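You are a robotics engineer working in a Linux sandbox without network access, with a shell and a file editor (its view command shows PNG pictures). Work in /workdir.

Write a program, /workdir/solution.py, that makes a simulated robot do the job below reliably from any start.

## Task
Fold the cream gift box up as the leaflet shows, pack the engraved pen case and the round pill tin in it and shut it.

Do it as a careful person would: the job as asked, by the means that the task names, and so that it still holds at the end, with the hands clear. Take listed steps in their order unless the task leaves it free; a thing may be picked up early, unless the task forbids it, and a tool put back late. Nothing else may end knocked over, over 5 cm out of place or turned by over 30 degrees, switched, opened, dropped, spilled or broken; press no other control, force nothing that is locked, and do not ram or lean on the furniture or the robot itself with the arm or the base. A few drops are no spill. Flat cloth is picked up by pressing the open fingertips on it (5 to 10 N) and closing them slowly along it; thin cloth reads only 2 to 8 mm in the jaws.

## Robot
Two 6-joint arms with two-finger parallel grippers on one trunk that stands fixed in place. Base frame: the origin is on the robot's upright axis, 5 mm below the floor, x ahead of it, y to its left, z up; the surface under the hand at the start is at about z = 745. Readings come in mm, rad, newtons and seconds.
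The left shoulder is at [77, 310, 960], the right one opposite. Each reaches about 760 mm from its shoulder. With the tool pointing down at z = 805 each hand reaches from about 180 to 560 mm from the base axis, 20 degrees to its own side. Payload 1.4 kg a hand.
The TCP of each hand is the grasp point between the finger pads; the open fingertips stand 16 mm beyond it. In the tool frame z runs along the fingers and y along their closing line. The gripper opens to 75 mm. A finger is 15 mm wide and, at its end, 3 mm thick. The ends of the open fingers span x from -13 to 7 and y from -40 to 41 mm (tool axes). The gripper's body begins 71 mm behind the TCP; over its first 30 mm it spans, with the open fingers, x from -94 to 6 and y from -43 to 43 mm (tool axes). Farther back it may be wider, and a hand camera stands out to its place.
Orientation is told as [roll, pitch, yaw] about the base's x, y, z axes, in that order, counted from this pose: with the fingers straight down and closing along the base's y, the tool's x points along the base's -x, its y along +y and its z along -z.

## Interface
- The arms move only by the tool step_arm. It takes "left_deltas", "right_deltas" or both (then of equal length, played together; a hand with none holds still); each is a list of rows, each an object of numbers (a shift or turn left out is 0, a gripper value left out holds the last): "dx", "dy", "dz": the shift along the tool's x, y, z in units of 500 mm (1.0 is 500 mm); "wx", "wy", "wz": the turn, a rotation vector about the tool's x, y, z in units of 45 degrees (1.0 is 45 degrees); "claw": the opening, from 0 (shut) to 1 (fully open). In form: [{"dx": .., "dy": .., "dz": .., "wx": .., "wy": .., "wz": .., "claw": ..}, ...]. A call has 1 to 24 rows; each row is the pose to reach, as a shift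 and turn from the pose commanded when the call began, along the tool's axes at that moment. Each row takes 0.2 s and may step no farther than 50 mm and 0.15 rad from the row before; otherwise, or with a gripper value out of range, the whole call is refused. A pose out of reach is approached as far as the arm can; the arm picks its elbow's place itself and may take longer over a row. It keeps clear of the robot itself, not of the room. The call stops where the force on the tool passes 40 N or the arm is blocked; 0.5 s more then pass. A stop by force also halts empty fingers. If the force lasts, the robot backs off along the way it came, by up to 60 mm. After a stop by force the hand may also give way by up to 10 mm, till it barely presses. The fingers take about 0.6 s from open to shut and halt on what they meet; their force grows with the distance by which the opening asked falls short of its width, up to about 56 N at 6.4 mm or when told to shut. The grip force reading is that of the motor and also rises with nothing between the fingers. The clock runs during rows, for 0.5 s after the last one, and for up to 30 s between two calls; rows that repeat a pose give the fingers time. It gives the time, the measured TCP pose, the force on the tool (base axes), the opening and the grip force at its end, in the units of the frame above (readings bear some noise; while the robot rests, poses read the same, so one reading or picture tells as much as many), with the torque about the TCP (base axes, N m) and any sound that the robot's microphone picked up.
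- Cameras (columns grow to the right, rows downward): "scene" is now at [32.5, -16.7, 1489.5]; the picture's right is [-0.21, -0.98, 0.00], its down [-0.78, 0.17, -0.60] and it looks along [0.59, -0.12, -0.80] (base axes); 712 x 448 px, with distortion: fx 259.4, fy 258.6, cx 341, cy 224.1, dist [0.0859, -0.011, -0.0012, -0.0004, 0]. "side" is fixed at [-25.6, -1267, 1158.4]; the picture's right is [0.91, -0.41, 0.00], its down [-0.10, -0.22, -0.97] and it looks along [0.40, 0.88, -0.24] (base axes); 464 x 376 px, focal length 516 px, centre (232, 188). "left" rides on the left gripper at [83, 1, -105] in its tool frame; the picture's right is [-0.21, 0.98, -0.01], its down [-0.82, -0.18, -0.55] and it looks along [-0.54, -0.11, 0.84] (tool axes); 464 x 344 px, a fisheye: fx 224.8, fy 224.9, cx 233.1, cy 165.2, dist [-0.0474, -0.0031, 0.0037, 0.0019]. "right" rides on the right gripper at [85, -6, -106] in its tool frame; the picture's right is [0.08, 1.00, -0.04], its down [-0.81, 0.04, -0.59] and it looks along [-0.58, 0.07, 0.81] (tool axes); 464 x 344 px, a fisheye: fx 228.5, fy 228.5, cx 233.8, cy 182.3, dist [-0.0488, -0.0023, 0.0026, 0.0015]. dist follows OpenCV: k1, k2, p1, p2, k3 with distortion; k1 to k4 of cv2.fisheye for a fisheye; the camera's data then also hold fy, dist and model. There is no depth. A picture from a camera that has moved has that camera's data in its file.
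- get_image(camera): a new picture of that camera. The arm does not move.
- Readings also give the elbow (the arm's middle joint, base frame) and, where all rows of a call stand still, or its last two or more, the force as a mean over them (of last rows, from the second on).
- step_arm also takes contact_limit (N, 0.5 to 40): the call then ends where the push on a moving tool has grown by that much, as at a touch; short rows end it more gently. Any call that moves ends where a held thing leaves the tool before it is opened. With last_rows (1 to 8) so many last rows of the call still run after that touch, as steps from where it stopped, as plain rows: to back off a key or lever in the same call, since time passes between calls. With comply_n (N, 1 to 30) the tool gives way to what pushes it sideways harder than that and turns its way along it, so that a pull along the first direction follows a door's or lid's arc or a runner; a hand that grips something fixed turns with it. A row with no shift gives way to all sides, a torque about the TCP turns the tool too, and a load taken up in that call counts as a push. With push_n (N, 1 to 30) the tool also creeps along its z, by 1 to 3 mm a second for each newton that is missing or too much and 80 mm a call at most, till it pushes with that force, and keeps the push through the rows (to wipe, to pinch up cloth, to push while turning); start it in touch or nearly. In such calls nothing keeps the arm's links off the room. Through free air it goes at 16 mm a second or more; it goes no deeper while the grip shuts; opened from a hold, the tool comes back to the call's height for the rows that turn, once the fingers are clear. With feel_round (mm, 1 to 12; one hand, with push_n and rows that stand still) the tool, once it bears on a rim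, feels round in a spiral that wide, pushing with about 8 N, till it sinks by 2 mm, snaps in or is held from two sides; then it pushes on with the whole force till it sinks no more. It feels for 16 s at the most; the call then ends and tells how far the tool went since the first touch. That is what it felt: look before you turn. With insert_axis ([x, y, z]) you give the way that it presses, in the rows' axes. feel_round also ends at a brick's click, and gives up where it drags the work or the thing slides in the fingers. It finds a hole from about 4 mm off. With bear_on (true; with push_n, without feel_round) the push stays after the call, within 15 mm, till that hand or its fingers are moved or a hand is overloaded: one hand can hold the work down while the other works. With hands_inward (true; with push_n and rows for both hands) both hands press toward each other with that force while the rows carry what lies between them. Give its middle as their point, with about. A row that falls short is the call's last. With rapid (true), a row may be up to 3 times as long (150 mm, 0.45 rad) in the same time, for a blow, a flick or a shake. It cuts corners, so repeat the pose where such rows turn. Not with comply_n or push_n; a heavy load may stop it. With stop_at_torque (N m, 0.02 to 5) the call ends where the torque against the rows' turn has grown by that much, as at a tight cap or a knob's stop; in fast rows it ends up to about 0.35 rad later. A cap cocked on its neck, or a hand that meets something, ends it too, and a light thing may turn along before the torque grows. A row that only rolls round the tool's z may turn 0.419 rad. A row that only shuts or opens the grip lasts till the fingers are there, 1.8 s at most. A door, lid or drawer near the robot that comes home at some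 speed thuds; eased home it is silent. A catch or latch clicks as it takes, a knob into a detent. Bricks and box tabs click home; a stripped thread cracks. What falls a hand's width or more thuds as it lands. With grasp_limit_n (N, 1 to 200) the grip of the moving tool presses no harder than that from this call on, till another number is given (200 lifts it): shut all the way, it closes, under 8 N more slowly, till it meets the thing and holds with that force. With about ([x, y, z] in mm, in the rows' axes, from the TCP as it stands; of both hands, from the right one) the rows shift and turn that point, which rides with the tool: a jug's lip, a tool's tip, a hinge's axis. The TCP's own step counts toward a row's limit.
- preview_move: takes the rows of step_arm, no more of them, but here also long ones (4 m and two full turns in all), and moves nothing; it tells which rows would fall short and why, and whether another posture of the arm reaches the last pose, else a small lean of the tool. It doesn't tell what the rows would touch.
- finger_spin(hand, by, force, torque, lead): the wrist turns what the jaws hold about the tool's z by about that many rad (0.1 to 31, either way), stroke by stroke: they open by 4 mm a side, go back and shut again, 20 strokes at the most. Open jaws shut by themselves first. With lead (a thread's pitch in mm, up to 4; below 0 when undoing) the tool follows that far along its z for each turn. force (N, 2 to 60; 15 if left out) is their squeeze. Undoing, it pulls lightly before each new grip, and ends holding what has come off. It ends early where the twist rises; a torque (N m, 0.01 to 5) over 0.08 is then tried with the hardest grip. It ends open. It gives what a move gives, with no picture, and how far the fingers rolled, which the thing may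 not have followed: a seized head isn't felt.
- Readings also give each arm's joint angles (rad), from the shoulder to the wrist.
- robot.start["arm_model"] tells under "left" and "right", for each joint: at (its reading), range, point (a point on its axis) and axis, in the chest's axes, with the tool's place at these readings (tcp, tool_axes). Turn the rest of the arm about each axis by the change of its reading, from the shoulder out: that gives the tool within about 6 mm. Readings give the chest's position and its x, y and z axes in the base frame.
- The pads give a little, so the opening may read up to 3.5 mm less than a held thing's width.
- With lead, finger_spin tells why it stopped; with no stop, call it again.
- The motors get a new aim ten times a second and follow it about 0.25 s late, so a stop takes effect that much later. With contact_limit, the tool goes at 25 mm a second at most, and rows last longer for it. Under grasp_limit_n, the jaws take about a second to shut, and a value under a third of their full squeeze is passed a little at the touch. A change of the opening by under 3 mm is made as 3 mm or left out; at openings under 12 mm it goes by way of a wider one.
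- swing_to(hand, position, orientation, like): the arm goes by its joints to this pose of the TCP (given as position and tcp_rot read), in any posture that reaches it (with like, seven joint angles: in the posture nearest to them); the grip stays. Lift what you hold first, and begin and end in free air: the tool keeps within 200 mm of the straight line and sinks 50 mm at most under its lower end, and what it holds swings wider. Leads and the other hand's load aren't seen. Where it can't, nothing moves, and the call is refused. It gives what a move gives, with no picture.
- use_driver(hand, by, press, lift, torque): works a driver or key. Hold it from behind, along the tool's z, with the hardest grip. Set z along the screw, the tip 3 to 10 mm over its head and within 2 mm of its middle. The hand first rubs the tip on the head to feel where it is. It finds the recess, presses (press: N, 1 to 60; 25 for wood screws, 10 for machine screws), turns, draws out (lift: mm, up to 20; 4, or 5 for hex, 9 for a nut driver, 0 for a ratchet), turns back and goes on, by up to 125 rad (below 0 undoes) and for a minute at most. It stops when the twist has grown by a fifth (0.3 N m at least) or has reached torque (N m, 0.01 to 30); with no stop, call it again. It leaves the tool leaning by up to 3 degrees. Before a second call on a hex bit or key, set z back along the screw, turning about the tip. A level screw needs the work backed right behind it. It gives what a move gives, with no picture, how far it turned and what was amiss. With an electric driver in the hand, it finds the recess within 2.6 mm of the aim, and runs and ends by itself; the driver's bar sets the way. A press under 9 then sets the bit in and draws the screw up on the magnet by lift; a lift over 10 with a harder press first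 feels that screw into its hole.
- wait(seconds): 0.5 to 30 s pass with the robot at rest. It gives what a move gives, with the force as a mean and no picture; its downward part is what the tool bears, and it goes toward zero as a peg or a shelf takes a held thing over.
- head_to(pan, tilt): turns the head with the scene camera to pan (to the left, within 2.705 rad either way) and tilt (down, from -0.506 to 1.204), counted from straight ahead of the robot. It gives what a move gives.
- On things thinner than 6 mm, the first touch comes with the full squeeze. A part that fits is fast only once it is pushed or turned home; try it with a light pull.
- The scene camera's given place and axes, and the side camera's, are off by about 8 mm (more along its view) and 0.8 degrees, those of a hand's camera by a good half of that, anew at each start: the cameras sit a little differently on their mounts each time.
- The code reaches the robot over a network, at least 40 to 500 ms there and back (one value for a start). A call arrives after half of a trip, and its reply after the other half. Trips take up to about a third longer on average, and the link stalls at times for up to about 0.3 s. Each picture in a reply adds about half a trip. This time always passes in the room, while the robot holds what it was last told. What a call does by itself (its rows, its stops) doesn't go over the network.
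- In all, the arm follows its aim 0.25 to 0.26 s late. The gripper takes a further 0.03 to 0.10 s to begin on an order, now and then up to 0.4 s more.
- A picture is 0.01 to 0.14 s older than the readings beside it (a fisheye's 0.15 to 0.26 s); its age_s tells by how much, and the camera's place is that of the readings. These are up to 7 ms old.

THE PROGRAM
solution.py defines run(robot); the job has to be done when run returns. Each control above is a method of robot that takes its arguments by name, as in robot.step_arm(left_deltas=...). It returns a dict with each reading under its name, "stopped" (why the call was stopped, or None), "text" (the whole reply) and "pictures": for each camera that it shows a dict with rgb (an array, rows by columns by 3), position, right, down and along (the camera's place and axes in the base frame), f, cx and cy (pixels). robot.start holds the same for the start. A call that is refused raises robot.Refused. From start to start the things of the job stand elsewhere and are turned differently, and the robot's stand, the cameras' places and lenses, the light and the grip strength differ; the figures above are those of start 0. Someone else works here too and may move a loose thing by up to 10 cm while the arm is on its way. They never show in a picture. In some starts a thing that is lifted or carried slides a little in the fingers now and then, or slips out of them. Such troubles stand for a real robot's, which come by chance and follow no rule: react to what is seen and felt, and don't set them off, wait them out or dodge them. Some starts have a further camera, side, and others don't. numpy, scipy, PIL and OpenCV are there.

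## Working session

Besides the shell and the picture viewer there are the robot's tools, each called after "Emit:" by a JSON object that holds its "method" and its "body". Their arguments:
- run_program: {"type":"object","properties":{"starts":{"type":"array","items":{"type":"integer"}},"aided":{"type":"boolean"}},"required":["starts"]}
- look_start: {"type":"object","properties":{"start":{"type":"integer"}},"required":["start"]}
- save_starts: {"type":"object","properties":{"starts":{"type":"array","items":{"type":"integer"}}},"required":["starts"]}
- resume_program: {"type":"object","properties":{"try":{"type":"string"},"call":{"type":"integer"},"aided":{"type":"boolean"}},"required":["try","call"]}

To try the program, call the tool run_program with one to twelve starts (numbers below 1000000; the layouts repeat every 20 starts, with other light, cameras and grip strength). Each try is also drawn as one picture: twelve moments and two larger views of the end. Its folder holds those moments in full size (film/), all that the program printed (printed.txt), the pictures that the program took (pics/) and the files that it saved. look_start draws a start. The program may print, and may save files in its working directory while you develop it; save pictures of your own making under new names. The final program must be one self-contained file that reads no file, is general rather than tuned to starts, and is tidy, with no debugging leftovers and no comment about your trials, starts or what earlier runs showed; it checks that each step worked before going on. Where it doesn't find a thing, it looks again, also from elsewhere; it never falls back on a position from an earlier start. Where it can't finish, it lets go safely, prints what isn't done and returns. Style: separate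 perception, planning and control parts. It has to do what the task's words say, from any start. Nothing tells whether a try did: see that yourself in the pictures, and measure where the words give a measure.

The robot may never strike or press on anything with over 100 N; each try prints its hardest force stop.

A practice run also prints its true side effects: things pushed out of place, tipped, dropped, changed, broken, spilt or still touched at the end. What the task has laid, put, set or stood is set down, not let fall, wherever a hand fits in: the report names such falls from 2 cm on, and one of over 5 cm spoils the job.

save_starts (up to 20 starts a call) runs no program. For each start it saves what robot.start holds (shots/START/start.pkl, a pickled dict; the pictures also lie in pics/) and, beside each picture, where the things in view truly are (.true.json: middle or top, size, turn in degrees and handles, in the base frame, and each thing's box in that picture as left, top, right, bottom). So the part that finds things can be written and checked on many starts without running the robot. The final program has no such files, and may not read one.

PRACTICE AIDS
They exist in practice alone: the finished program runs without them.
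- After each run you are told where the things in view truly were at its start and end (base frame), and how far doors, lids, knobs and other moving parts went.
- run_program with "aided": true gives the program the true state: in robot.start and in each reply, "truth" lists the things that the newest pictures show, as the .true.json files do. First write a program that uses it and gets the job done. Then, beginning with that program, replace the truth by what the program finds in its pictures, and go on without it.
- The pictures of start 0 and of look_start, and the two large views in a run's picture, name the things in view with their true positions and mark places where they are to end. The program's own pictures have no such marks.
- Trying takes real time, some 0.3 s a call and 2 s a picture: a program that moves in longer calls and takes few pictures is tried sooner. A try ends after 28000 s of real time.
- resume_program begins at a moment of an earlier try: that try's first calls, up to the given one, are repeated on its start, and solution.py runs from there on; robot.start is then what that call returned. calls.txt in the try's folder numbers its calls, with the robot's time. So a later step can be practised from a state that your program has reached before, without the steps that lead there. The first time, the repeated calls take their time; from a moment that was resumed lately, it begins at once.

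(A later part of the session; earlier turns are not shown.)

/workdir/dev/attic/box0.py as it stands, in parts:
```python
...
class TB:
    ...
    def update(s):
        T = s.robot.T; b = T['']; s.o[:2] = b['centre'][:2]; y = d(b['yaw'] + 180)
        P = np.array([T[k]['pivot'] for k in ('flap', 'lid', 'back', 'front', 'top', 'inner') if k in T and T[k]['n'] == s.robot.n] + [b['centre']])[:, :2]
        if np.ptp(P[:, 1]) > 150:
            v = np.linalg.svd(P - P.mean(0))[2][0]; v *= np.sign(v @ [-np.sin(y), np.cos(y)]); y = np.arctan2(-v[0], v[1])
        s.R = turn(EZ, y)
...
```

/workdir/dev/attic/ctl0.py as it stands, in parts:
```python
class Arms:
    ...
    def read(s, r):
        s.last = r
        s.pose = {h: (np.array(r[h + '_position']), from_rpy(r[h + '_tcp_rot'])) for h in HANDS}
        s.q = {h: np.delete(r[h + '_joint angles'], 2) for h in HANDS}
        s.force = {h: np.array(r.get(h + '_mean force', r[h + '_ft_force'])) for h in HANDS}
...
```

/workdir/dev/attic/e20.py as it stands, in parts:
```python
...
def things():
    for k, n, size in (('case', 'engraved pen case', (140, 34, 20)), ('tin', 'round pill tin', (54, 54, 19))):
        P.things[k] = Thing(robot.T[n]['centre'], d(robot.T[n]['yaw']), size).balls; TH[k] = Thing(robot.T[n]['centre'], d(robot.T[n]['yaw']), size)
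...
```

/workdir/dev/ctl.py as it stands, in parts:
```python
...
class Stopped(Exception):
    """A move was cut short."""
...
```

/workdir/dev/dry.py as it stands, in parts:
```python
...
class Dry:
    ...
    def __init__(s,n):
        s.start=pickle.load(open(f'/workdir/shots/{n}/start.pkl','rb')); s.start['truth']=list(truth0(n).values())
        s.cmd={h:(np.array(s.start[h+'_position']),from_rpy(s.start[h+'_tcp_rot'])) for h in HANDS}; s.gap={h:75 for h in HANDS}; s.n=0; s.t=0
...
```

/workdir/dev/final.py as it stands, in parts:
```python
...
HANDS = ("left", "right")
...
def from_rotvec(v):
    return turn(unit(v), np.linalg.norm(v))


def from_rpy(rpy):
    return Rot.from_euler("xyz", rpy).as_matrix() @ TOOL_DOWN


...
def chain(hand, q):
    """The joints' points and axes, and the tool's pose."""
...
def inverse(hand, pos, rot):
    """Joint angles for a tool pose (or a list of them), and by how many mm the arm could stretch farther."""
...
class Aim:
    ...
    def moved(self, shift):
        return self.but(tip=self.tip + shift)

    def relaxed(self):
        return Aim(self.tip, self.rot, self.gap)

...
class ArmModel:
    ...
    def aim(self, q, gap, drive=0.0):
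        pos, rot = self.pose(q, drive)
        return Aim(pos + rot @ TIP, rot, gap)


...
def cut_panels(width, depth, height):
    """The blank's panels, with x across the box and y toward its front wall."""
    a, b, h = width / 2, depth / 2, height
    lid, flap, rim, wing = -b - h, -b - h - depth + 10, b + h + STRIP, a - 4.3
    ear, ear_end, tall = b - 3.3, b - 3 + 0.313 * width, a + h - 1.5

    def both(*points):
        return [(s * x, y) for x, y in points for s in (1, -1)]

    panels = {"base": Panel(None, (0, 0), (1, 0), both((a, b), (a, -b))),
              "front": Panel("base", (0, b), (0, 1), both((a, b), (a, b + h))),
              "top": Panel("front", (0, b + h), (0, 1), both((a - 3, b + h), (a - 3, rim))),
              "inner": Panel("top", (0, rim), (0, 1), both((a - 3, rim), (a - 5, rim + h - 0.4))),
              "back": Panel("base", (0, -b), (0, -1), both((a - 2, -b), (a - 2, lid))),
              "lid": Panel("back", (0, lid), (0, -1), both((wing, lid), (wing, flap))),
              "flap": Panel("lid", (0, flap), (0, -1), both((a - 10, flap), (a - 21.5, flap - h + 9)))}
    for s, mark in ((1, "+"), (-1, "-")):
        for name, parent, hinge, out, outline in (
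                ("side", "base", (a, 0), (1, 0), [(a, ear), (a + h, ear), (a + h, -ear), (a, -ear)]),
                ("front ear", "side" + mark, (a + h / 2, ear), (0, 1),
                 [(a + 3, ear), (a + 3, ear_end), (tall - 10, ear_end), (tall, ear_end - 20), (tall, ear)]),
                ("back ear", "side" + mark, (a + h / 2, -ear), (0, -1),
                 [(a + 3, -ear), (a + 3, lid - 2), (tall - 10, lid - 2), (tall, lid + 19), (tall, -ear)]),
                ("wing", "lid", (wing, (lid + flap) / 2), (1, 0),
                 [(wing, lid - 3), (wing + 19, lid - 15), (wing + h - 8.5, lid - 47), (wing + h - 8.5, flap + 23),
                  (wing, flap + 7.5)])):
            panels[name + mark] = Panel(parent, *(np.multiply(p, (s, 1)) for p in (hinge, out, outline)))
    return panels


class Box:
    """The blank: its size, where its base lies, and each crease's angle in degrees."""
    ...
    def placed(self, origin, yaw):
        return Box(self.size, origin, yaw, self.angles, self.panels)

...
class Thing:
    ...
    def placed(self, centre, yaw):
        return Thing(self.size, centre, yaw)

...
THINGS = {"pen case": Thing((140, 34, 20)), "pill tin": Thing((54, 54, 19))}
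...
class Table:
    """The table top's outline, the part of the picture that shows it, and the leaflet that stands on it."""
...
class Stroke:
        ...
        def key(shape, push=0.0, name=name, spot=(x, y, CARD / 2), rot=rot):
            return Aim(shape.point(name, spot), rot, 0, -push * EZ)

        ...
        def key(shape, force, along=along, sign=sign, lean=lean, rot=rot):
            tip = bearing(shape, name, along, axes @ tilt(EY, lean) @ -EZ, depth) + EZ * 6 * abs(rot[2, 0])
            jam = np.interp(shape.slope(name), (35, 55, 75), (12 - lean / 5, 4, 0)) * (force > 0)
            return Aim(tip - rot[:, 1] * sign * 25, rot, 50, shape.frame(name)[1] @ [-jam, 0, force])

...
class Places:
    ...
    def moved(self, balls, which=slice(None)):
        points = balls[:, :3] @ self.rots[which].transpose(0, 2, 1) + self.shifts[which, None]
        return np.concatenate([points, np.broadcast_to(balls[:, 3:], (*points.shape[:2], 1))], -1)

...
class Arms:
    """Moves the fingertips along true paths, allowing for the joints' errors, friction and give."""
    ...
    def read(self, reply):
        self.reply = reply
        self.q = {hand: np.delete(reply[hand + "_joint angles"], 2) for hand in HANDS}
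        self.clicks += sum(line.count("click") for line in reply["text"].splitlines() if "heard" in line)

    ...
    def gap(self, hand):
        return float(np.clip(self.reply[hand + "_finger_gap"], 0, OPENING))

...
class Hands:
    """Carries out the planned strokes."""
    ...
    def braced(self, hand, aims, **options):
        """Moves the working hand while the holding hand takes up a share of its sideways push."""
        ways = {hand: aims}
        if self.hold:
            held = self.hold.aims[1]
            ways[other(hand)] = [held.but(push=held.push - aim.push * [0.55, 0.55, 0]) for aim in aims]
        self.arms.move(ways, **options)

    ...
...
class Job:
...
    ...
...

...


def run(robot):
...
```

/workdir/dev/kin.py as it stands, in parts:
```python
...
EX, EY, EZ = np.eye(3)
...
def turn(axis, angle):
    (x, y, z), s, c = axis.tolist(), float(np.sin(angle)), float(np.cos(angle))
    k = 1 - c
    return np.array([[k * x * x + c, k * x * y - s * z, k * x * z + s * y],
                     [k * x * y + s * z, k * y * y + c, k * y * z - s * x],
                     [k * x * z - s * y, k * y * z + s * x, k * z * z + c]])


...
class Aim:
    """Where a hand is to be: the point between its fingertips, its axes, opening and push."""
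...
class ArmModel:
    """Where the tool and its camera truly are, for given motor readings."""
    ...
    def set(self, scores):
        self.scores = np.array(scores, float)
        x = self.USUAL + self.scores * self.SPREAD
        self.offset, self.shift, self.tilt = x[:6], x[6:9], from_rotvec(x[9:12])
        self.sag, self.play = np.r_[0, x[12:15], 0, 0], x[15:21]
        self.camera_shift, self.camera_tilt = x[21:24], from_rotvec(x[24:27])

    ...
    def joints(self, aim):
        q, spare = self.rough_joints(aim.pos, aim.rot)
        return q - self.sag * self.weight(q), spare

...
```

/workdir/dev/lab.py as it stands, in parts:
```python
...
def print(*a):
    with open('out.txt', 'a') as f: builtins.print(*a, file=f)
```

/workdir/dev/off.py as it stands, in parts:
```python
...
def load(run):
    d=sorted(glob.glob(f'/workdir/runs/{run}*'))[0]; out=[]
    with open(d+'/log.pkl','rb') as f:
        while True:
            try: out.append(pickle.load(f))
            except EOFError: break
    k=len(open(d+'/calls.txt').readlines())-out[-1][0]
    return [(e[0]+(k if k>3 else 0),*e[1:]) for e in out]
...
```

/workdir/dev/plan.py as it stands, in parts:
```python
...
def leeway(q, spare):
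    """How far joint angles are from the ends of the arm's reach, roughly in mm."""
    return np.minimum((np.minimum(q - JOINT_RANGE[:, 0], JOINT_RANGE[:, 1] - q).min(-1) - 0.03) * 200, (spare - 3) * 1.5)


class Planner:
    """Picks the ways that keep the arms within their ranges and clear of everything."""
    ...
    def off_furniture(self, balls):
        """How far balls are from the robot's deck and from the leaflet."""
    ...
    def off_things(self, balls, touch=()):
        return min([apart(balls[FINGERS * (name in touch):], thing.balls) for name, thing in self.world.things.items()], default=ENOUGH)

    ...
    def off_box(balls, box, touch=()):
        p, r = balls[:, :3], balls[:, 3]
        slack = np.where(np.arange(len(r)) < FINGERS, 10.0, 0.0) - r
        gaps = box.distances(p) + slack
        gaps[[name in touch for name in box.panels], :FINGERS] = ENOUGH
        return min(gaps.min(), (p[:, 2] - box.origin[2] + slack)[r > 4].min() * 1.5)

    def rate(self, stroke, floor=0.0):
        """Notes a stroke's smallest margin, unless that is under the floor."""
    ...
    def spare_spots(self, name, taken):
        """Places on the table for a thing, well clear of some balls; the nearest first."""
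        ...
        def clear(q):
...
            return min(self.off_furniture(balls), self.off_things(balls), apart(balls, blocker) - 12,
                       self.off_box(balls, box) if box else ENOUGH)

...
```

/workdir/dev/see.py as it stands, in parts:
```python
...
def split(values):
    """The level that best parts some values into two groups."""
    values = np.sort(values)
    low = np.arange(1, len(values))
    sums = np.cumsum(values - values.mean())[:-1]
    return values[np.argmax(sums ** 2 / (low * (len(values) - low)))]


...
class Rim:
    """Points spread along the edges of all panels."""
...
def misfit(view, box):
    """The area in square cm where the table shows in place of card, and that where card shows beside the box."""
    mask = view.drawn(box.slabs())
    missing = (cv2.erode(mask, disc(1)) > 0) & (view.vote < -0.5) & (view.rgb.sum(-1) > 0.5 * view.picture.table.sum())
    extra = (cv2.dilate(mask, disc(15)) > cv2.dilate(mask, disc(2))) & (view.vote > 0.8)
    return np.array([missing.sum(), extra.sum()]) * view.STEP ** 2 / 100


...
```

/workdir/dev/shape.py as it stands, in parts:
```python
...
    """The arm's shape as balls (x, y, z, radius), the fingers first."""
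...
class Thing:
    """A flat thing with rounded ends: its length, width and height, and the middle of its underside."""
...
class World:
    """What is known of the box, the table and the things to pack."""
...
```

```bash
            arms.move({hand: [arms.aim[hand].but(gap=30)] * 3 + [work.aims[-1]]}, step=12)

    def pinch(self, work, hold=None):
        """Takes a panel between the fingers and leads it on; a fold is kept at its farthest for a while."""
        arms, hand, shapes, pushes = self.arms, work.hand, work.shapes, work.pushes
        with self.holding(work, hold):
            for aim in work.entry:
                arms.move({hand: aim}, step=7)
            arms.move({hand: work.entry[-1].but(gap=0)}, rest=1)
            if not 0.5 < arms.gap(hand) < 8:
                raise Stopped("the card is not between the fingers")
            farthest = np.argmax([sum(shape.angles.values()) for shape in shapes])
            for i in range(1, len(shapes)):
                way = [work.key(shapes[i - 1].toward(shapes[i], share), 0, 0, pushes[i - 1] * (1 - share) + pushes[i] * share)
                       for share in np.linspace(0, 1, 9)[1:]]
                self.braced(hand, way, step=10, rest=14 * (i == farthest))
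            arms.move({hand: [work.key(shapes[-1], 24)] * 3 + work.aims[-1:]}, step=10)

    def drag(self, *strokes):
        """Slides the flat blank along the table under the fingertips of both hands."""
        self.hover(strokes[0])
        start, goal, ways = strokes[0].shapes[0], strokes[0].shapes[-1], {}
        for stroke in strokes:
            way = [stroke.key(start.toward(goal, share), 6) for share in np.linspace(0, 1, 8)]
            pulled = [aim.but(push=aim.push + 1.8 * unit(aim.tip - before.tip)) for before, aim in zip(way, way[1:])]
            ways[stroke.hand] = [way[0].relaxed(), way[0], *pulled, way[-1], way[-1].relaxed(), way[-1].relaxed().moved(stroke.away)]
        self.arms.move(ways, step=6)
        self.leave(*strokes)

    def shut(self, closer, tucker):
        arms, box = self.arms, self.world.box
        extra = {hand: np.zeros(3) for hand in HANDS}

        def both(closing, tucking):
            arms.move({closer.hand: closing, tucker.hand: tucking}, step=8)

        def insist(closing, tucking):
            """As both, with as much more push along the box and upward as the hands have so far lacked."""
            for hand in HANDS:
                extra[hand] = box.rot @ np.clip((extra[hand] + 0.7 * arms.shortfall(hand)) @ box.rot, [0, -10, -10], [0, 10, 10])
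            both(closing.but(push=closing.push + extra[closer.hand]), tucking.but(push=tucking.push + extra[tucker.hand]))

        def backing(force, off=0.0):
            return tucker.key(box, "front", 30, force, off)

        self.hover(closer)
        both(closer.aims[1], backing(0))
        both(closer.lifting + [closer.key(closer.upright, 2)], [backing(1)] * len(closer.lifting) + [backing(2)])
        both([closer.key(closed(box, max(lid, box.angles["lid"])), 3.5, 0.5) for lid in (10, 25, 40, 55, 66)],
             [backing(force) for force in (3.5, 3.5, 3, 2.5, 1.5)])
        both(closer.key(closed(box, 68), 3.6, -1.2), [backing(0, 35), tucker.key(closed(box, 68), "flap", 23, 0, 35)])
        extra[closer.hand] = arms.aim[closer.hand].push
        for lid, flap, force, off in ((69, None, 0, 15), (70, None, 0, 2), (70, 78, 1, 0), (70, 95, 2.5, 0), (70, 108, 3.5, 0),
                                      (72, 112, 3.5, 0), (75, 112, 3.5, 0), (78, 111, 3.5, 0), (81, 108, 3.5, 0), (82, 105, 3.5, 0)):
            insist(closer.key(closed(box, lid), force / 3, force), tucker.key(closed(box, lid, flap), "flap", 22, force, off))
        both(closer.key(closed(box, 83), 6), tucker.key(closed(box, 80, 100), "flap", 20, 0, 25))
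        both(closer.key(closed(box, 90), 8), arms.aim[tucker.hand].moved(40 * EZ))
        top = tucker.aims[-1].moved(-45 * EZ)
        both(arms.aim[closer.hand], [tucker.aims[-1], top, top.but(push=-8 * EZ)])
        both([closer.key(closed(box, 90)), closer.aims[-1]], [top, tucker.aims[-1]])
        self.leave(closer, tucker)

    def move_thing(self, stroke):
        arms, hand = self.arms, stroke.hand
        take, *carried, put, away = stroke.aims[1:]
        arms.move({hand: take}, step=10)
        arms.move({hand: take.but(gap=0)}, rest=4, grasp_limit_n=30)
        for way, step in ((carried, 15), ([put], 8)):
            if abs(arms.gap(hand) - carried[0].gap) > 11:
                raise Stopped("the thing is not between the fingers")
            arms.move({hand: [aim.but(gap=0) for aim in way]}, step=step, rest=1)
        wide = arms.gap(hand) + 13
        arms.move({hand: [aim.but(gap=wide) for aim in (put, put, put, away)]}, step=12, grasp_limit_n=self.FULL_GRIP)
        self.leave(stroke)
P
cat > job.py <<'P'


# ======================================================================================
# The job
# ======================================================================================

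class Job:
    """Takes the leaflet's steps in their order and looks after each whether it worked."""

    def __init__(self, robot):
        self.world, self.arms = World(), Arms(robot)
        self.eyes = Eyes(robot, self.arms, self.world)
        self.planner = Planner(self.arms.models, self.world)
        self.hands = Hands(self.arms, self.planner, self.world)
        self.stages = {"finding the blank and the things": self.survey,
                       "raising the sides": self.raise_sides,
                       "turning the ears in": self.turn_ears,
                       "rolling the front wall in": self.lock_front,
                       "folding the lid's wings and flap": self.fold_lid,
                       "packing the pen case and the pill tin": self.pack,
                       "shutting the lid": self.shut}

    def angle(self, name):
        return self.world.box.angles[name]

    @staticmethod
    def until(done, tries, complaint, enough=None):
        """Counts tries until something is done; after the last one, it has to be good enough at least."""
        for attempt in range(tries):
            if done():
                return
            yield attempt
        if not (enough or done)():
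            raise Failed(complaint)

    def carry_out(self, strokes, perform, expected):
        try:
            self.hands.hover(strokes[-1])
            if self.eyes.box_moved():
                self.hands.park(strokes[-1].hand)
                expected = self.world.box
            else:
                perform(*strokes)
        except Stopped:
            self.hands.let_go()
        self.eyes.track(expected)

    def do(self, step, perform, outcome, attempt):
        strokes = self.arrange(step, min(4 * attempt, 12))
        self.carry_out(strokes, perform, self.world.box.folded(outcome))

    def arrange(self, step, vary=0):
        """The strokes for a step; the box is first moved to a better place if that is needed."""
        for wanted in (5, 2, 0, 0):
            strokes, margin = self.planner.choose(step(self.world.box), vary)
            if margin > wanted or not self.make_room(step, max(margin + 2, 0)):
                break
        else:
            strokes = self.planner.choose(step(self.world.box), vary)[0]
        if not strokes:
            raise Failed("there is no room for the hands")
        return strokes

    def make_room(self, step, wanted):
        move = self.planner.rearrangement(step, wanted)
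        if move is None:
            return False
        goal, transport, taken = move
        for name in THINGS:
            for attempt in self.until(lambda: not in_the_way(self.world.things[name], self.world.box, taken), 5, f"the {name} is in the way"):
                self.move_thing(name, self.planner.spare_spots(name, taken), attempt)
        strokes = self.planner.choose(transport(goal, self.world.box))[0] if transport else None
        if strokes:
            self.carry_out(strokes, self.hands.drag if transport is to_drag else self.hands.pinch, goal)
        return True

    def find_thing(self, name, near=None):
        if (near and self.eyes.find_thing(name, near=near)) or self.eyes.find_thing(name):
            return
        self.world.things.pop(name, None)
        for hand, aim in self.planner.lookouts():
            self.hands.go(hand, aim)
            found = self.eyes.find_thing(name, hand)
            self.hands.park(hand)
            if found:
                return
        raise Failed(f"the {name} is nowhere to be seen")

    def move_thing(self, name, goals, attempt):
        """Takes a thing, after a close look at it, to the first of the goals that can be reached."""
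        expected = None
        try:
            stroke = self.planner.thing_move(name, goals, 3 * attempt)
            self.hands.hover(stroke)
            if self.eyes.find_thing(name, stroke.hand, self.world.things[name]) or attempt > 1:
                stroke = stroke.redrawn(self.world.things[name])
                self.hands.hover(stroke)
                self.hands.move_thing(stroke)
                expected = stroke.goal
            self.hands.park(stroke.hand)
        except Stopped:
            self.hands.let_go()
        self.find_thing(name, expected)
        self.eyes.track(self.world.box)

    def survey(self):
        self.hands.let_go()
        for _ in self.until(lambda: not self.world.doubt, 4, "the blank is not seen clearly"):
            if self.eyes.find_blank():
                views = [view for hand in HANDS for view in self.look_round(hand)]
                if not self.eyes.box_moved():
                    self.eyes.learn(views)
        self.arms.aim = {hand: self.arms.at(hand) for hand in HANDS}
        for name in THINGS:
            self.find_thing(name)

    def look_round(self, hand):
        for aim in self.planner.viewpoints(hand, 14):
            try:
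                self.hands.go(hand, aim)
                self.arms.move({hand: aim}, rest=1)
                yield self.eyes.through(hand)
            except Stopped:
                self.hands.let_go()
        self.hands.park(hand)

    def lift_edge(self, name):
        """Brings a flat panel's edge off the table, far enough for a finger to get under it."""
        for attempt in self.until(lambda: self.world.box.lift(name) > 7.5, 12, f"the {name} stays flat"):
            self.do(partial(to_lift_edge, name), self.hands.roll, {name: 14}, attempt)

    def raise_sides(self):
        def room(name):
            lifted = self.world.box.folded({name: 14})
            return min(self.planner.choose(to_lift_edge(name, self.world.box))[1], self.planner.choose(to_raise_side(name, lifted))[1])

        for name in sorted(SIDES, key=room, reverse=True):
            for attempt in self.until(lambda: self.angle(name) > 70, 5, f"the {name} doesn't stand", lambda: self.angle(name) > 58):
                self.lift_edge(name)
                self.do(partial(to_raise_side, name), self.hands.hook, {name: 82}, attempt)

    def turn_ears(self):
        for name in EARS:
            for attempt in self.until(lambda: self.angle(name) > 80, 4, f"the {name} doesn't stay in", lambda: self.angle(name) > 70):
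                self.do(partial(to_turn_ear, name, 157 + 10 * (self.angle(name) > 65)), self.hands.pinch, {name: 90}, attempt)

    def lock_front(self):
        def locked():
            return self.angle("front") > 80 and self.world.box.slope("inner") > 230

        for attempt in self.until(locked, 10, "the front wall doesn't lock"):
            if self.angle("front") < 22:
                self.lift_edge("inner")
                self.do(to_raise_front, self.hands.pinch, dict(zip(FRONT, (46, 1, 10))), attempt)
            elif self.world.box.slope("inner") < 85:
                self.do(to_crease_top, self.hands.pinch, dict(zip(FRONT, (40, 50, 10))), attempt // 3)
            else:
                self.do(to_curl_inner, self.hands.curl, {**dict(zip(FRONT, (89, 81, 98))), **dict.fromkeys(SIDES, 89)}, attempt // 3)

    def fold_lid(self):
        for attempt in self.until(lambda: self.world.box.slope("lid") > 9, 4, "the back wall doesn't come up"):
            for name in (*WINGS, "flap"):
                self.lift_edge(name)
            self.do(to_raise_back, self.hands.pinch, {"back": 20}, attempt)
        for name, most, rest in ((WINGS[0], 154, 95), (WINGS[1], 154, 95), ("flap", 100, 55)):
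            for attempt in self.until(lambda: self.angle(name) > rest - 11, 4, f"the {name} doesn't stay up", lambda: self.angle(name) > rest - 17):
                self.do(partial(to_fold_on_lid, name, most + 6 * attempt), self.hands.hook, {name: rest}, attempt)

    def pack(self):
        self.arrange(to_shut)
        for name in [*THINGS] * 2:
            self.find_thing(name)
            for attempt in self.until(lambda: packed(self.world.things[name], self.world.box), 6, f"the {name} is not in the box"):
                self.move_thing(name, [seat(name, self.world.box)], attempt)

    def shut(self):
        def is_shut():
            return self.world.box.slope("lid") > 174 and self.angle("flap") > 78

        for attempt in self.until(is_shut, 4, "the lid doesn't stay shut"):
            self.do(to_shut, self.hands.shut, {"back": 90, "lid": 91, "flap": 89}, attempt)


def run(robot):
    job = Job(robot)
    remaining = list(job.stages)
    try:
        while remaining:
            job.stages[remaining[0]]()
            remaining.pop(0)
    except (Failed, Stopped, robot.Refused) as trouble:
        job.hands.let_go()
        print(f"Stopped because {trouble}. Not done: {'; '.join(remaining)}.")
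    else:
        print("The box is folded, packed and shut.")
P
python3 - <<'P'
s=open('/workdir/dev/shape.py').read()
s=s.replace('''def hand_balls(pos, rot, gap):''','''def hand_balls(aim):''').replace("np.sign(balls[:FINGERS, 1]) * gap / 2","np.sign(balls[:FINGERS, 1]) * aim.gap / 2").replace("balls[:, :3] = pos + balls[:, :3] @ rot.T","balls[:, :3] = aim.pos + balls[:, :3] @ aim.rot.T")
s=s.replace("def arm_balls(hand, q, gap):","def arm_balls(hand, q, aim):").replace("    points, axes, pos, rot = chain(hand, q)\n    shoulder,","    points, axes = chain(hand, q)[:2]\n    shoulder,").replace("hand_balls(pos, rot, gap), beads","hand_balls(aim), beads")
open('/workdir/dev/shape.py','w').write(s)
s=open('/workdir/dev/plan.py').read()
s=s.replace("hand_balls(aim.pos, aim.rot, aim.gap)","hand_balls(aim)")
s=s.replace("            balls = [arm_balls(hand, q, aim.gap) for q in posture]\n","            balls = [arm_balls(hand, posture[0], aim)] + [self.balls(hand, q, aim.gap) for q in posture[1:]]\n")
s=s.replace("            balls = arm_balls(hand, q, gap)\n","            balls = self.balls(hand, q, gap)\n")
s=s.replace('''    def off_furniture(self''','''    def balls(self, hand, q, gap):
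        return arm_balls(hand, q, self.models[hand].aim(q, gap))

    def off_furniture(self''')
a=s.index('def to_move_thing('); b=s.index('def seat(')
s=s[:a]+'''def to_move_thing(name, thing, goal, box):
    """A thing is taken across its width, lifted just over what is in its way and set down."""
    way = np.linspace(thing.centre, goal.centre, 30)
    near = np.linalg.norm(box.balls[:, None, :2] - way[:, :2], axis=-1).min(1) < thing.size[0] / 2 + 15
    level = max(box.balls[near, 2].max(initial=0), thing.centre[2]) + 20
    spins = product(range(0, 360, 30), range(0, 360, 45)) if thing.round else product((0, 180), (0, 180))
    for hand, (first, last), lean in product(HANDS, spins, (0, 15, -15, 30, -30, 45, -45)):
        def stroke(seen, hand=hand, first=first, last=last, lean=lean):
            low, grip = EZ * (3 + 9 * abs(np.sin(np.radians(lean)))), tilt(EY, lean) @ TOOL_DOWN
            yaw = seen.yaw + np.pi * np.round((thing.yaw - seen.yaw) / np.pi)
            take = Aim(seen.centre + low, turn(EZ, yaw) @ tilt(EZ, first) @ grip, min(thing.size[1] + 26, OPENING))
            put = Aim(goal.centre + low, goal.rot @ tilt(EZ, last) @ grip, thing.size[1] + 12)
            lifted, over = (aim.but(tip=[*aim.tip[:2], level + low[2]], gap=thing.size[1]) for aim in (take, put))
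            aims = [take.moved(70 * EZ), take, lifted, lifted.toward(over, 0.5), over, put, put.moved(70 * EZ)]
            return Stroke(hand, [(aim, box) for aim in aims], (name, *box.lying), abs(lean) / 5 + take.angle_to(put), goal=goal, redrawn=stroke)

        if np.cos(thing.yaw - goal.yaw + np.radians(first - last)) > -0.8:
            yield stroke(thing)


'''+s[b:]
s=s.replace('''def packed(thing, box):''','''def in_the_way(thing, box, taken):
    return apart(thing.balls, taken) < 20 and not packed(thing, box)


def packed(thing, box):''')
s=s.replace('''    def spare_spots(self''','''    def rearrangement(self, step, wanted):
        """Where the box has to go for a step, how it gets there, and the space that all this takes.

        The things are left out of account, since they can be moved aside.
        """
        box, things, best = self.world.box, self.world.things, None
        transport = to_carry if max(box.angles[name] for name in SIDES) > 55 else to_drag
        self.world.things = {}
        for count, goal in enumerate(islice(self.better_places(step), 16)):
            swept = self.sweep(goal)
            strokes, margin = self.choose(step(goal)) if swept is not None else ([], -1)
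            for share in (1, 0.5) if margin > wanted else ():
                moves = self.choose(transport(box.toward(goal, share), box))[0]
                if moves:
                    wanted, best = margin, (box.toward(goal, share), transport, np.vstack([swept] + [s.balls for s in strokes + moves]))
                    break
            if best and wanted > 12 - count:
                break
        self.world.things = things
        return best

    def thing_move(self, name, goals, vary):
        for goal in goals[:40:4]:
            strokes = self.choose([to_move_thing(name, self.world.things[name], goal, self.world.box)], vary)[0]
            if strokes:
                return strokes[0]
        raise Failed(f"the {name} is out of reach")

    def lookouts(self):
        """Aims from which the hands' cameras overlook the table."""
        for y, hand in product((400, 150), HANDS):
            aim = Aim([340, y if hand == "left" else -y, self.world.box.origin[2] + 200], tilt(EY, -30) @ TOOL_DOWN)
            if self.rate(Stroke(hand, [(aim, self.world.box)])):
                yield hand, aim

    def spare_spots(self''')
open('/workdir/dev/plan.py','w').write(s)
P
cat > mk <<'P'
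cd /workdir/dev; cat kin.py shape.py cam.py see.py plan.py ctl.py act.py job.py > /workdir/dev/final.py; cat final.py "$@" > ../solution.py
P
bash mk; python3 - <<'P'
exec(open('/workdir/dev/final.py').read())
import pickle
for s in range(20):
    st=pickle.load(open(f'/workdir/shots/{s}/start.pkl','rb'))
    print([np.abs(forward(h,np.delete(st[h+'_joint angles'],2))[0]-st[h+'_position']).max().round(1).item() for h in HANDS],end=' ')
P
```

```text
[0.4, 0.4] [0.2, 0.4] [0.2, 0.2] [0.2, 0.2] [0.2, 0.4] [0.1, 0.3] [0.2, 0.3] [0.2, 0.5] [0.3, 0.6] [0.2, 0.4] [0.3, 0.1] [0.2, 0.5] [0.4, 0.2] [0.4, 0.3] [0.5, 0.5] [0.4, 0.2] [0.3, 0.3] [0.2, 0.4] [0.4, 0.1] [0.5, 0.5] 
```

```bash
cd /workdir/dev; python3 - <<'P'
import pickle,numpy as np
L=pickle.load(open('layouts.pkl','rb'))
fix={1:((598,210),(605,-240)),5:((770,250),(770,-200)),8:((738,235),(732,-215)),12:((524,235),(614,-206)),13:((613,270),(535,-173)),14:((555,100),(535,-350)),16:((574,230),(603,-219)),17:((649,233),(700,-214))}
near={0:(272,262),3:(290,205),5:(232,305),6:(252,232),8:(295,295),11:(290,195),15:(225,225),17:(232,275),2:(210,225)}
for s,l in L.items():
    lf=l['leaflet']
    e=np.array(fix[s],float) if s in fix else np.array([lf[0]+lf[1][:,0]*lf[2][i,0] for i in (0,1)])[:,:2]
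    al=np.r_[e[1]-e[0],0];n=np.linalg.norm(al);al/=n;bk=np.cross([0,0,1],al);up=np.array([0,0,1])+.3*bk;up/=np.linalg.norm(up)
    l['leaflet']=(np.r_[e.mean(0),l['origin'][2]]+155*up,np.column_stack([al,up,np.cross(al,up)]),np.array([n/2,175,0]))
    a,b=near.get(s,(190,190)); y1=min(l['table'][:,1].max(),680); y0=y1-1250
    l['table']=np.array([[a,y1],[b,y0],[b+600,y0],[a+600,y1]],float)
pickle.dump(L,open('layouts2.pkl','wb'))
P
cat > sim.py <<'P'
"""The job with ideal eyes on a kinematic stand-in: tests the planning chain."""
import sys,os,pickle,time
os.environ['OMP_NUM_THREADS']=os.environ['OPENBLAS_NUM_THREADS']='1'
exec(open('/workdir/dev/final.py').read())
np.set_printoptions(precision=1,suppress=True,linewidth=200)
LAY=pickle.load(open('/workdir/dev/layouts2.pkl','rb'))
class Dry:
    class Refused(Exception): pass
    def __init__(s,n):
        s.start=pickle.load(open(f'/workdir/shots/{n}/start.pkl','rb'))
        s.cmd={h:(np.array(s.start[h+'_position']),from_rpy(s.start[h+'_tcp_rot'])) for h in HANDS}; s.gap={h:75 for h in HANDS}; s.n=0; s.t=0; s.least=3
    def reply(s):
        r=dict(s.start,pictures={},time=s.t); s.n+=1
        for h in HANDS: r[h+'_joint angles']=list(np.insert(inverse(h,*s.cmd[h])[0],2,0)); r[h+'_finger_gap']=max(s.gap[h],s.least)
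        return r
    def step_arm(s,**kw):
        if 'grasp_limit_n' in kw: s.least=44 if kw['grasp_limit_n']==30 else 3
        for h in HANDS:
            rows=kw.get(h+'_deltas')
            if not rows: continue
            assert 1<=len(rows)<=24; p0,R0=s.cmd[h]; n=len(rows)
            for w in rows:
                p=p0+R0@[w.get(k,0)*500 for k in('dx','dy','dz')]; R=R0@from_rotvec(np.array([w.get(k,0) for k in('wx','wy','wz')])*np.pi/4)
                assert np.linalg.norm(p-s.cmd[h][0])<=50 and np.trace(R.T@s.cmd[h][1])>=1+2*np.cos(.15)
                assert 0<=w['claw']<=1; s.gap[h]=75*w['claw']; s.cmd[h]=(p,R)
        s.t+=n*.2+.7
        return s.reply()
    def swing_to(s,hand,position,orientation): s.cmd[hand]=(np.array(position),from_rpy(orientation)); return s.reply()
def world_of(w,n):
    l=LAY[n]; w.box=Box(l['size'],l['origin'],l['yaw']); w.table=Table.__new__(Table); w.table.outline,w.table.leaflet=l['table'],l['leaflet']
    w.things={k:THINGS[k].placed([*c[:2],l['origin'][2]],np.radians(y)) for k,(c,y) in l['things'].items()}
class Eyes:
    def __init__(s,robot,arms,world): s.world=world
    def find_blank(s): world_of(s.world,N); return True
    def through(s,h): return h
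    def box_moved(s): return False
    def learn(s,v): s.world.doubt=0; print(f'views{len(v)}' if len(v)<28 else '',end='')
    def track(s,e): s.world.box=e
    def find_thing(s,name,hand=None,near=None):
        if near: s.world.things[name]=near
        return True
Arms.at=lambda s,h: s.aim[h].relaxed().moved(getattr(s,'lead',0)) if hasattr(s,'aim') else s.models[h].aim(s.q[h],75)
Hands.follow=lambda s,w,l:(s.braced(w.hand,[w.aims[1]]+[w.key(x,4) for x in w.shapes[::8]]),4)[1]
def label(step): return (step.func.__name__[3:7]+':'+step.args[0].replace('ront ear','e').replace('ack ear','e').replace('ide','').replace('ing','')) if hasattr(step,'func') else step.__name__[3:]
def wrap(cls,name,after):
    f=getattr(cls,name)
    def g(*a,**k): r=f(*a,**k); after(r,*a); return r
    setattr(cls,name,g)
_arr=Job.arrange
def arr(s,step,vary=0):
    global STEP; STEP=step; r=_arr(s,step,vary); m=min(x.margin for x in r)
    if m<5: print(f'{label(step)}={m:.0f}',end=' ',flush=True)
    return r
Job.arrange=arr
wrap(Planner,'rearrangement',lambda r,s,step,w: print(f"[{label(step)}>{'none' if r is None else ('drag' if r[1] is to_drag else '')+'%.0f,%.0f,%.0f'%(*r[0].origin[:2],np.degrees(r[0].yaw))}]",end=' ',flush=True))
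wrap(Planner,'thing_move',lambda r,s,name,goals,v: len(goals)>1 and print(f'<{name}>%.0f,%.0f>'%tuple(r.goal.centre[:2]),end=' '))
_init=Job.__init__
def init(s,r): global J; _init(s,r); J=s
Job.__init__=init
if __name__=='__main__':
  for N in map(int,sys.argv[1:]):
    t=time.time(); print(f'{N}:',end=' '); r=Dry(N); run(r); print(f'   {label(STEP)} {r.n} calls {r.t:.0f} s, cpu {time.time()-t:.0f}',flush=True)
P
timeout 550 python3 -m cProfile -o /tmp/prof sim.py 2; python3 -c "
import pstats; pstats.Stats('/tmp/prof').sort_stats('cumtime').print_stats(32)" | cut -c1-120 | tail -36
```

```text
2: [turn:fe->375,60,0] <pen case>460,-360> The box is folded, packed and shut.
   shut 480 calls 1281 s, cpu 11

   ncalls  tottime  percall  cumtime  percall filename:lineno(function)
    848/1    0.061    0.000   11.397   11.397 {built-in method builtins.exec}
        1    0.000    0.000   11.397   11.397 sim.py:1(<module>)
        1    0.000    0.000   10.682   10.682 <string>:1966(run)
       20    0.000    0.000    7.329    0.366 <string>:1830(do)
       32    0.032    0.001    4.480    0.140 <string>:1294(choose)
       21    0.000    0.000    3.819    0.182 sim.py:50(arr)
       21    0.008    0.000    3.819    0.182 <string>:1834(arrange)
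       21    0.000    0.000    3.713    0.177 <string>:1818(carry_out)
      117    0.003    0.000    3.105    0.027 <string>:1581(go)
     4019    0.081    0.000    3.100    0.001 <string>:1264(rate)
       50    0.008    0.000    2.949    0.059 <string>:1284(ranked)
      419    0.011    0.000    2.817    0.007 <string>:1536(play)
    65004    1.369    0.000    2.774    0.000 <string>:74(chain)
        1    0.001    0.001    2.664    2.664 <string>:1942(fold_lid)
        1    0.001    0.001    2.383    2.383 <string>:1914(raise_sides)
    38568    0.451    0.000    2.104    0.000 <string>:94(levers)
    20718    0.035    0.000    2.078    0.000 <string>:180(joints)
        1    0.000    0.000    1.853    1.853 <string>:1888(survey)
       30    0.000    0.000    1.824    0.061 <string>:1899(look_round)
     5550    0.058    0.000    1.776    0.000 <string>:1550(advance)
        1    0.000    0.000    1.715    1.715 <string>:1924(turn_ears)
    29864    0.060    0.000    1.701    0.000 <string>:168(weight)
      293    0.005    0.000    1.650    0.006 <string>:1517(move)
      108    0.005    0.000    1.617    0.015 <string>:1528(travel)
   478268    1.071    0.000    1.535    0.000 <string>:39(turn)
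  114/113    0.000    0.000    1.458    0.013 {built-in method builtins.next}
       28    0.001    0.000    1.457    0.052 <string>:1622(holding)
      108    0.001    0.000    1.438    0.013 <string>:1427(route)
     4148    0.009    0.000    1.425    0.000 <string>:1429(clear)
        8    0.002    0.000    1.400    0.175 <string>:1711(pinch)
     6444    0.008    0.000    1.343    0.000 <string>:1236(balls)
      130    0.002    0.000    1.330    0.010 <string>:1434(free)
```

```bash
cd /workdir/dev; wc -l final.py; cat > simall <<'P'
cd /workdir/dev; echo ${@:-$(seq 0 19)} | tr ' ' '\n' | xargs -P2 -I{} sh -c 'python3 sim.py {} > /tmp/sim{}.txt 2>&1'; for i in ${@:-$(seq 0 19)}; do tr '\n' ' ' < /tmp/sim$i.txt | sed 's/The box is folded, packed and shut./OK/; s/Not done.*lid\.//; s/  */ /g'; echo; done
P
timeout 570 bash simall
```

```text
1977 final.py
0: [lift:s+>371,81,-8] [turn:be->381,38,5] [crease_top>none] crease_top=2 [lift:w->394,50,11] [fold:w+>403,90,-14] [fold:w->376,51,12] [shut>368,82,-2] OK shut 524 calls 1395 s, cpu 12 
1: [lift:s+>356,84,4] <pill tin>420,400> [turn:fe->384,58,2] [turn:be+>356,47,-0] [turn:be->371,20,7] [crease_top>342,135,12] OK shut 518 calls 1407 s, cpu 10 
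2: [turn:fe->375,60,0] <pen case>460,-360> OK shut 480 calls 1281 s, cpu 9 
3: [lift:s+>382,-80,9] <pen case>420,-560> [turn:fe->375,60,0] [crease_top>none] crease_top=2 [lift:w->396,64,2] OK shut 495 calls 1331 s, cpu 9 
4: [lift:s->drag401,-11,-1] Stopped because the pen case is out of reach. lift:s- 74 calls 204 s, cpu 3 
5: [lift:s+>397,106,-2] [turn:be+>362,49,-0] [lift:w->399,30,13] <pen case>580,-400> [fold:w+>361,82,-7] [fold:w->357,113,17] OK shut 510 calls 1377 s, cpu 12 
6: [lift:s+>377,79,-6] <pen case>460,-440> [crease_top>none] crease_top=5 [lift:w->392,63,1] OK shut 487 calls 1300 s, cpu 9 
7: [rais:s+>drag323,52,-25] <pill tin>260,480> [lift:s->389,36,-3] <pen case>500,-400> [crease_top>none] crease_top=4 OK shut 491 calls 1329 s, cpu 13 
8: [lift:s+>398,107,0] <pen case>420,-360> [turn:be+>366,28,-0] <pen case>420,-440> [lift:w->400,51,15] [fold:w+>403,39,-14] [fold:w->382,55,10] OK shut 517 calls 1393 s, cpu 12 
9: [lift:s->375,102,-14] [turn:be+>323,28,0] <pen case>340,-440> [turn:be->357,-20,3] [crease_top>338,1,1] crease_top=4 [lift:w->334,-24,9] [shut>375,60,0] OK shut 525 calls 1413 s, cpu 11 
10: [lift:s->376,33,-16] [turn:be->382,65,-5] [lift:w->375,60,0] [fold:w+>365,81,-8] [fold:w->364,51,11] [shut>372,63,-2] OK shut 524 calls 1399 s, cpu 13 
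11: [lift:s+>384,68,-7] [lift:w->389,52,0] OK shut 485 calls 1302 s, cpu 8 
12: [lift:s->376,33,-16] [turn:fe+>367,44,-2] <pen case>460,-400> [lift:w->418,43,0] [fold:w->359,40,13] [shut>360,88,2] OK shut 512 calls 1367 s, cpu 13 
13: [lift:s+>377,79,-6] [rais:s+>348,69,7] [turn:fe->375,60,0] [crease_top>none] crease_top=4 OK shut 486 calls 1310 s, cpu 12 
14: [lift:s->364,-36,-6] <pen case>300,-600> [lift:s->379,-25,-7] lift:s-=4 [rais:s->405,49,-11] <pill tin>340,440> [turn:fe+>375,60,0] [lift:w+>342,52,1] [lift:w->425,102,-9] [fold:w+>401,103,-14] [fold:w->400,77,6] OK shut 554 calls 1500 s, cpu 15 
15: [lift:s+>383,93,-4] <pen case>340,-480> [turn:be+>375,28,-5] [lift:w->395,35,2] OK shut 500 calls 1343 s, cpu 9 
16: [lift:s->387,45,6] [turn:be+>361,30,5] <pen case>340,-440> [crease_top>346,143,-5] [lift:w->341,73,9] OK shut 497 calls 1348 s, cpu 10 
17: [rais:s->398,51,-155] [turn:fe->375,-60,-180] <pen case>420,-360> [crease_top>none] crease_top=4 [lift:w+>401,-70,-186] [fold:w->401,-36,-164] OK shut 506 calls 1352 s, cpu 12 
18: [lift:s->396,91,-2] [turn:fe+>375,60,0] <pen case>300,-440> [turn:be+>368,32,-3] [lift:w->409,57,-5] OK shut 504 calls 1361 s, cpu 10 
19: [rais:s+>drag272,-14,8] [lift:s->394,99,-13] <pill tin>300,400> [turn:fe+>357,127,-13] [turn:be->387,294,-4] Stopped because the pill tin is out of reach. turn:be- 228 calls 659 s, cpu 11 
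```

```bash
cd /workdir/dev; cat > lab.py <<'P'


import pickle, time, builtins, traceback, zlib
np.set_printoptions(precision=1, suppress=True, linewidth=200)
SHORT = {'lid flap':'flap','right front ear':'front ear-','left front ear':'front ear+','right back ear':'back ear-','left back ear':'back ear+','left lid wing':'wing+','right lid wing':'wing-','lid':'lid','inner wall':'inner','wall top':'top','front wall':'front','back wall':'back','left side':'side+','right side':'side-','engraved pen case':'pen case','round pill tin':'pill tin'}
def nick(k): return k.replace('ront ear', 'e').replace('ack ear', 'e').replace('side', 's').replace('wing', 'w')
def log(*a, end='\n'):
    with open('out.txt', 'a') as f: builtins.print(*a, file=f, end=end)
class Rec:
    def __init__(s, robot):
        s.r = robot; s.start = robot.start; s.Refused = robot.Refused; s.n = globals().get('RESUME_N', 0); s.T = {}; s.f = open('log.pkl', 'wb'); s.state = lambda: None; s.peak = {}
        s.note('start', {}, dict(robot.start, truth=globals().get('RESUME_T', robot.start.get('truth'))))
    def note(s, name, kw, r):
        for t in r.get('truth') or []:
            k = t['name'].replace('cream gift box', '').strip(); k = SHORT.get(k, k); s.T[k] = dict(t, n=s.n)
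            if 'now' in t: s.peak[k] = max(s.peak.get(k, 0), t['now'])
        for l in r.get('text', '').split('\n'):
            if 'heard' in l: log(f'({l.strip()[:30]} #{s.n})', end=' ')
        pickle.dump((s.n, name, kw, r, s.state()), s.f); s.f.flush()
    def __getattr__(s, name):
        def f(**kw):
            r = getattr(s.r, name)(**kw); s.n += 1; s.note(name, kw, r); return r
        return f
def label(step): return (step.func.__name__[3:7] + ':' + nick(step.args[0])) if hasattr(step, 'func') else step.__name__[3:]
def wrap(cls, name, after=None, before=None):
    f = getattr(cls, name)
    def g(*a, **k):
        if before: before(*a, **k)
        r = f(*a, **k)
        if after: after(r, *a, **k)
        return r
    setattr(cls, name, g)
def snapshot():
    w, A, E = J.world, J.arms, J.eyes; b = w.box
    S = dict(box=(b.size, b.origin, b.yaw, b.angles), table=vars(w.table), things={k: (t.size, t.centre, t.yaw) for k, t in w.things.items()}, scores={h: A.models[h].scores for h in HANDS},
             cam=(E.first.pos, E.first.rot, E.first.bloom), sent={h: vars(a) for h, a in A.sent.items()}, aim={h: vars(a) for h, a in A.aim.items()}, drive=A.drive, gauge=G, stage=STAGE[0], clicks=A.clicks)
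    with open('states.pkl', 'ab') as f: pickle.dump((R.n, S), f)
def restore():
    S = pickle.loads(zlib.decompress(RESUME)); w, A, E = J.world, J.arms, J.eyes
    w.box = Box(*S['box']); w.table = Table.__new__(Table); vars(w.table).update(S['table']); w.things = {k: Thing(*t) for k, t in S['things'].items()}; w.doubt = 0
    for h in HANDS: A.models[h].set(S['scores'][h]); A.sent[h] = Aim(**S['sent'][h]); A.aim[h] = Aim(**S['aim'][h])
    A.drive, A.clicks = S['drive'], S['clicks']; G.update(S['gauge']); E.first = World(); E.first.pos, E.first.rot, E.first.bloom = S['cam']; E.height, E.rim = w.box.origin[2], Rim(w.box)
    for k in list(J.stages)[:max(S['stage'], 1)]: del J.stages[k]
G = {'seen': {}}; STAGE = [0]
def own(c): return turn(EZ, G['yaw']) @ (np.array(c) - G['true']) + G['mine']
def tracked(r, E, expected):
    b, T = J.world.box, R.T; o = []
    for k, a in b.angles.items():
        t = T.get(k, {}).get('now', a); old = G['seen'].get(k, (0, 0))
        if abs(t - old[0]) > 3 or abs(a - old[1]) > 4 or abs(expected.angles[k] - old[1]) > 8:
            o.append(f"{nick(k)}={t:.0f}" + (f"^{R.peak[k]:.0f}" if R.peak.get(k, 0) > t + 8 else '') + (f"~{a:.0f}" if abs(a - t) > 3 else '')); G['seen'][k] = t, a
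    if '' in T and np.linalg.norm((b.origin - own(T['']['centre']))[:2]) > 2.5: o.append(f"poserr{(b.origin - own(T['']['centre']))[:2]}")
    if np.linalg.norm(b.origin - expected.origin) > 8 or abs(b.yaw - expected.yaw) > .05: o.append('at %.0f,%.0f,%.0f' % (*b.origin[:2], np.degrees(b.yaw)))
    m = misfit(G.pop('view'), b)
    if m.sum() > 5: o.append(f'misfit{m}')
    R.peak.clear(); log('->', *o, f'#{R.n}'); snapshot()
def adopted(r, E, b):
    T = R.T.get('')
    if T: G.update(true=np.array(T['centre']), mine=b.origin, yaw=(b.yaw - np.radians(T['yaw'])) % (2 * np.pi) - np.pi)
def found(r, E, name, hand=None, near=None):
    t, T = J.world.things.get(name), R.T.get(name)
    e = (t.centre - own(T['centre']))[:2].round() if t and T else t and t.centre[:2].round()
    log(f"see {name[-4:].strip()}{'/' + hand[0] if hand else ''}", e if r else 'NO', end=' ')
def stopped(s, *a): Exception.__init__(s, *a); log(f'STOP#{R.n}({str(a[0])[:45]})', end=' ')
Stopped.__init__ = stopped
wrap(Eyes, 'track', tracked); wrap(Eyes, 'adopt', adopted); wrap(Eyes, 'find_thing', found)
wrap(Eyes, 'box_view', lambda r, E: G.update(view=r))
wrap(Eyes, 'box_moved', lambda r, E: (lambda m: m > 5 and log(f'MOVED? {m:.0f}', end=' '))(misfit(G.pop('view'), J.world.box)[0]))
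_cal = calibrate
def calibrate(box, scene, views):
    b, sh = _cal(box, scene, views)
    log(*(('cal', b.size, b.origin, round(np.degrees(b.yaw)), ''.join(str(min(int(x * 10), 9)) for x in sh), f'#{R.n}') if views else (f'{sh[0]:.2f}',)), end=' '); return b, sh
wrap(Job, 'survey', lambda r, s: (log(), snapshot()))
wrap(Job, 'arrange', lambda r, s, step, vary=0: log(label(step), r[0].hand[0] + '/'.join(f'{x.margin:.0f}' for x in r), end=' '))
wrap(Planner, 'rearrangement', lambda r, s, step, w: log(f"[{label(step)}>{'none' if r is None else ('drag' if r[1] is to_drag else '') + '%.0f,%.0f,%.0f' % (*r[0].origin[:2], np.degrees(r[0].yaw))}]", end=' '))
wrap(Planner, 'thing_move', lambda r, s, name, goals, v: log(f'<{name}>%.0f,%.0f>' % tuple(r.goal.centre[:2]), end=' '))
def made(r, job, robot):
    global J; J = job
    R.state = lambda: dict(sent={h: vars(a) for h, a in J.arms.sent.items()}, aim={h: vars(a) for h, a in J.arms.aim.items()}, drive=dict(J.arms.drive))
    for i, (k, f) in enumerate(list(job.stages.items())): job.stages[k] = lambda f=f, i=i: (STAGE.__setitem__(0, i), f())
    if 'RESUME' in globals(): restore()
    if 'tweak' in globals(): tweak(job)
wrap(Job, '__init__', made)
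_run = run
def print(*a): log(*[str(x).split('Not done')[0] for x in a], f't={J.arms.reply["time"]:.0f} cpu={time.process_time():.0f}')
def run(robot):
    global R; R = Rec(robot)
    try: _run(R)
    except Exception: log(traceback.format_exc()[-900:])
P
cat > /tmp/t.py <<'P'
__name__='x'
exec(open('/workdir/dev/sim.py').read())
w=World(); world_of(w,4); w.doubt=0; P=Planner({h:ArmModel(h) for h in HANDS},w); t=w.things['pen case']; print(np.degrees(t.yaw))
def why(P,ss,n=4):
    ok=sorted([s for s in ss if P.rate(s,-150)],key=lambda s:-s.margin)
    for s in ok[:n]:
        print(s.hand,round(s.margin),round(s.cost,1))
        for a,b in s.keys:
            q,sp=P.models[s.hand].joints(a); B=arm_balls(s.hand,q,a); print('   ',np.array([leeway(q,sp),P.off_furniture(B),P.off_things(B,s.touch),P.off_box(B,b,s.touch)]).round(),end='')
        print()
why(P,to_move_thing('pen case',t,t.placed([380,-520,t.centre[2]],0),w.box))
print([tuple(s.centre[:2]) for s in P.spare_spots('pen case',w.box.balls)[:40:4]])
P
python3 /tmp/t.py | sed 's/np.float64//g'
```

```text
-135.0
right 25 3.8
    [149.  64. 119.  25.]    [164.  41.  52.  25.]    [166.  53.  73.  25.]    [130.  89.  89.  25.]    [ 64. 113. 130.  25.]    [ 75. 108. 115.  25.]    [ 37. 121. 167.  25.]
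right 23 8.4
    [ 25.  49. 125.  25.]    [25. 23. 58. 25.]    [25. 35. 80. 25.]    [124.  70.  80.  25.]    [178.  37.  53.  25.]    [175.  37.  31.  25.]    [190.  42. 101.  25.]
right 10 0.8
    [144.  58. 133.  25.]    [144.  10.  63.  25.]    [144.  21.  85.  25.]    [176.  50.  89.  25.]    [141.  94. 116.  25.]    [153.  90.  96.  25.]    [112. 115. 158.  25.]
right 4 5.4
    [ 66.  35. 134.  25.]    [66.  4. 64. 25.]    [66. 13. 86. 25.]    [175.  79.  88.  25.]    [210.  59.  87.  25.]    [224.  59.  66.  25.]    [177.  76. 134.  25.]
[((340.0), (240.0)), ((340.0), (280.0)), ((420.0), (280.0)), ((340.0), (320.0)), ((500.0), (280.0)), ((460.0), (320.0)), ((380.0), (360.0)), ((420.0), (360.0)), ((340.0), (400.0)), ((380.0), (400.0))]
```

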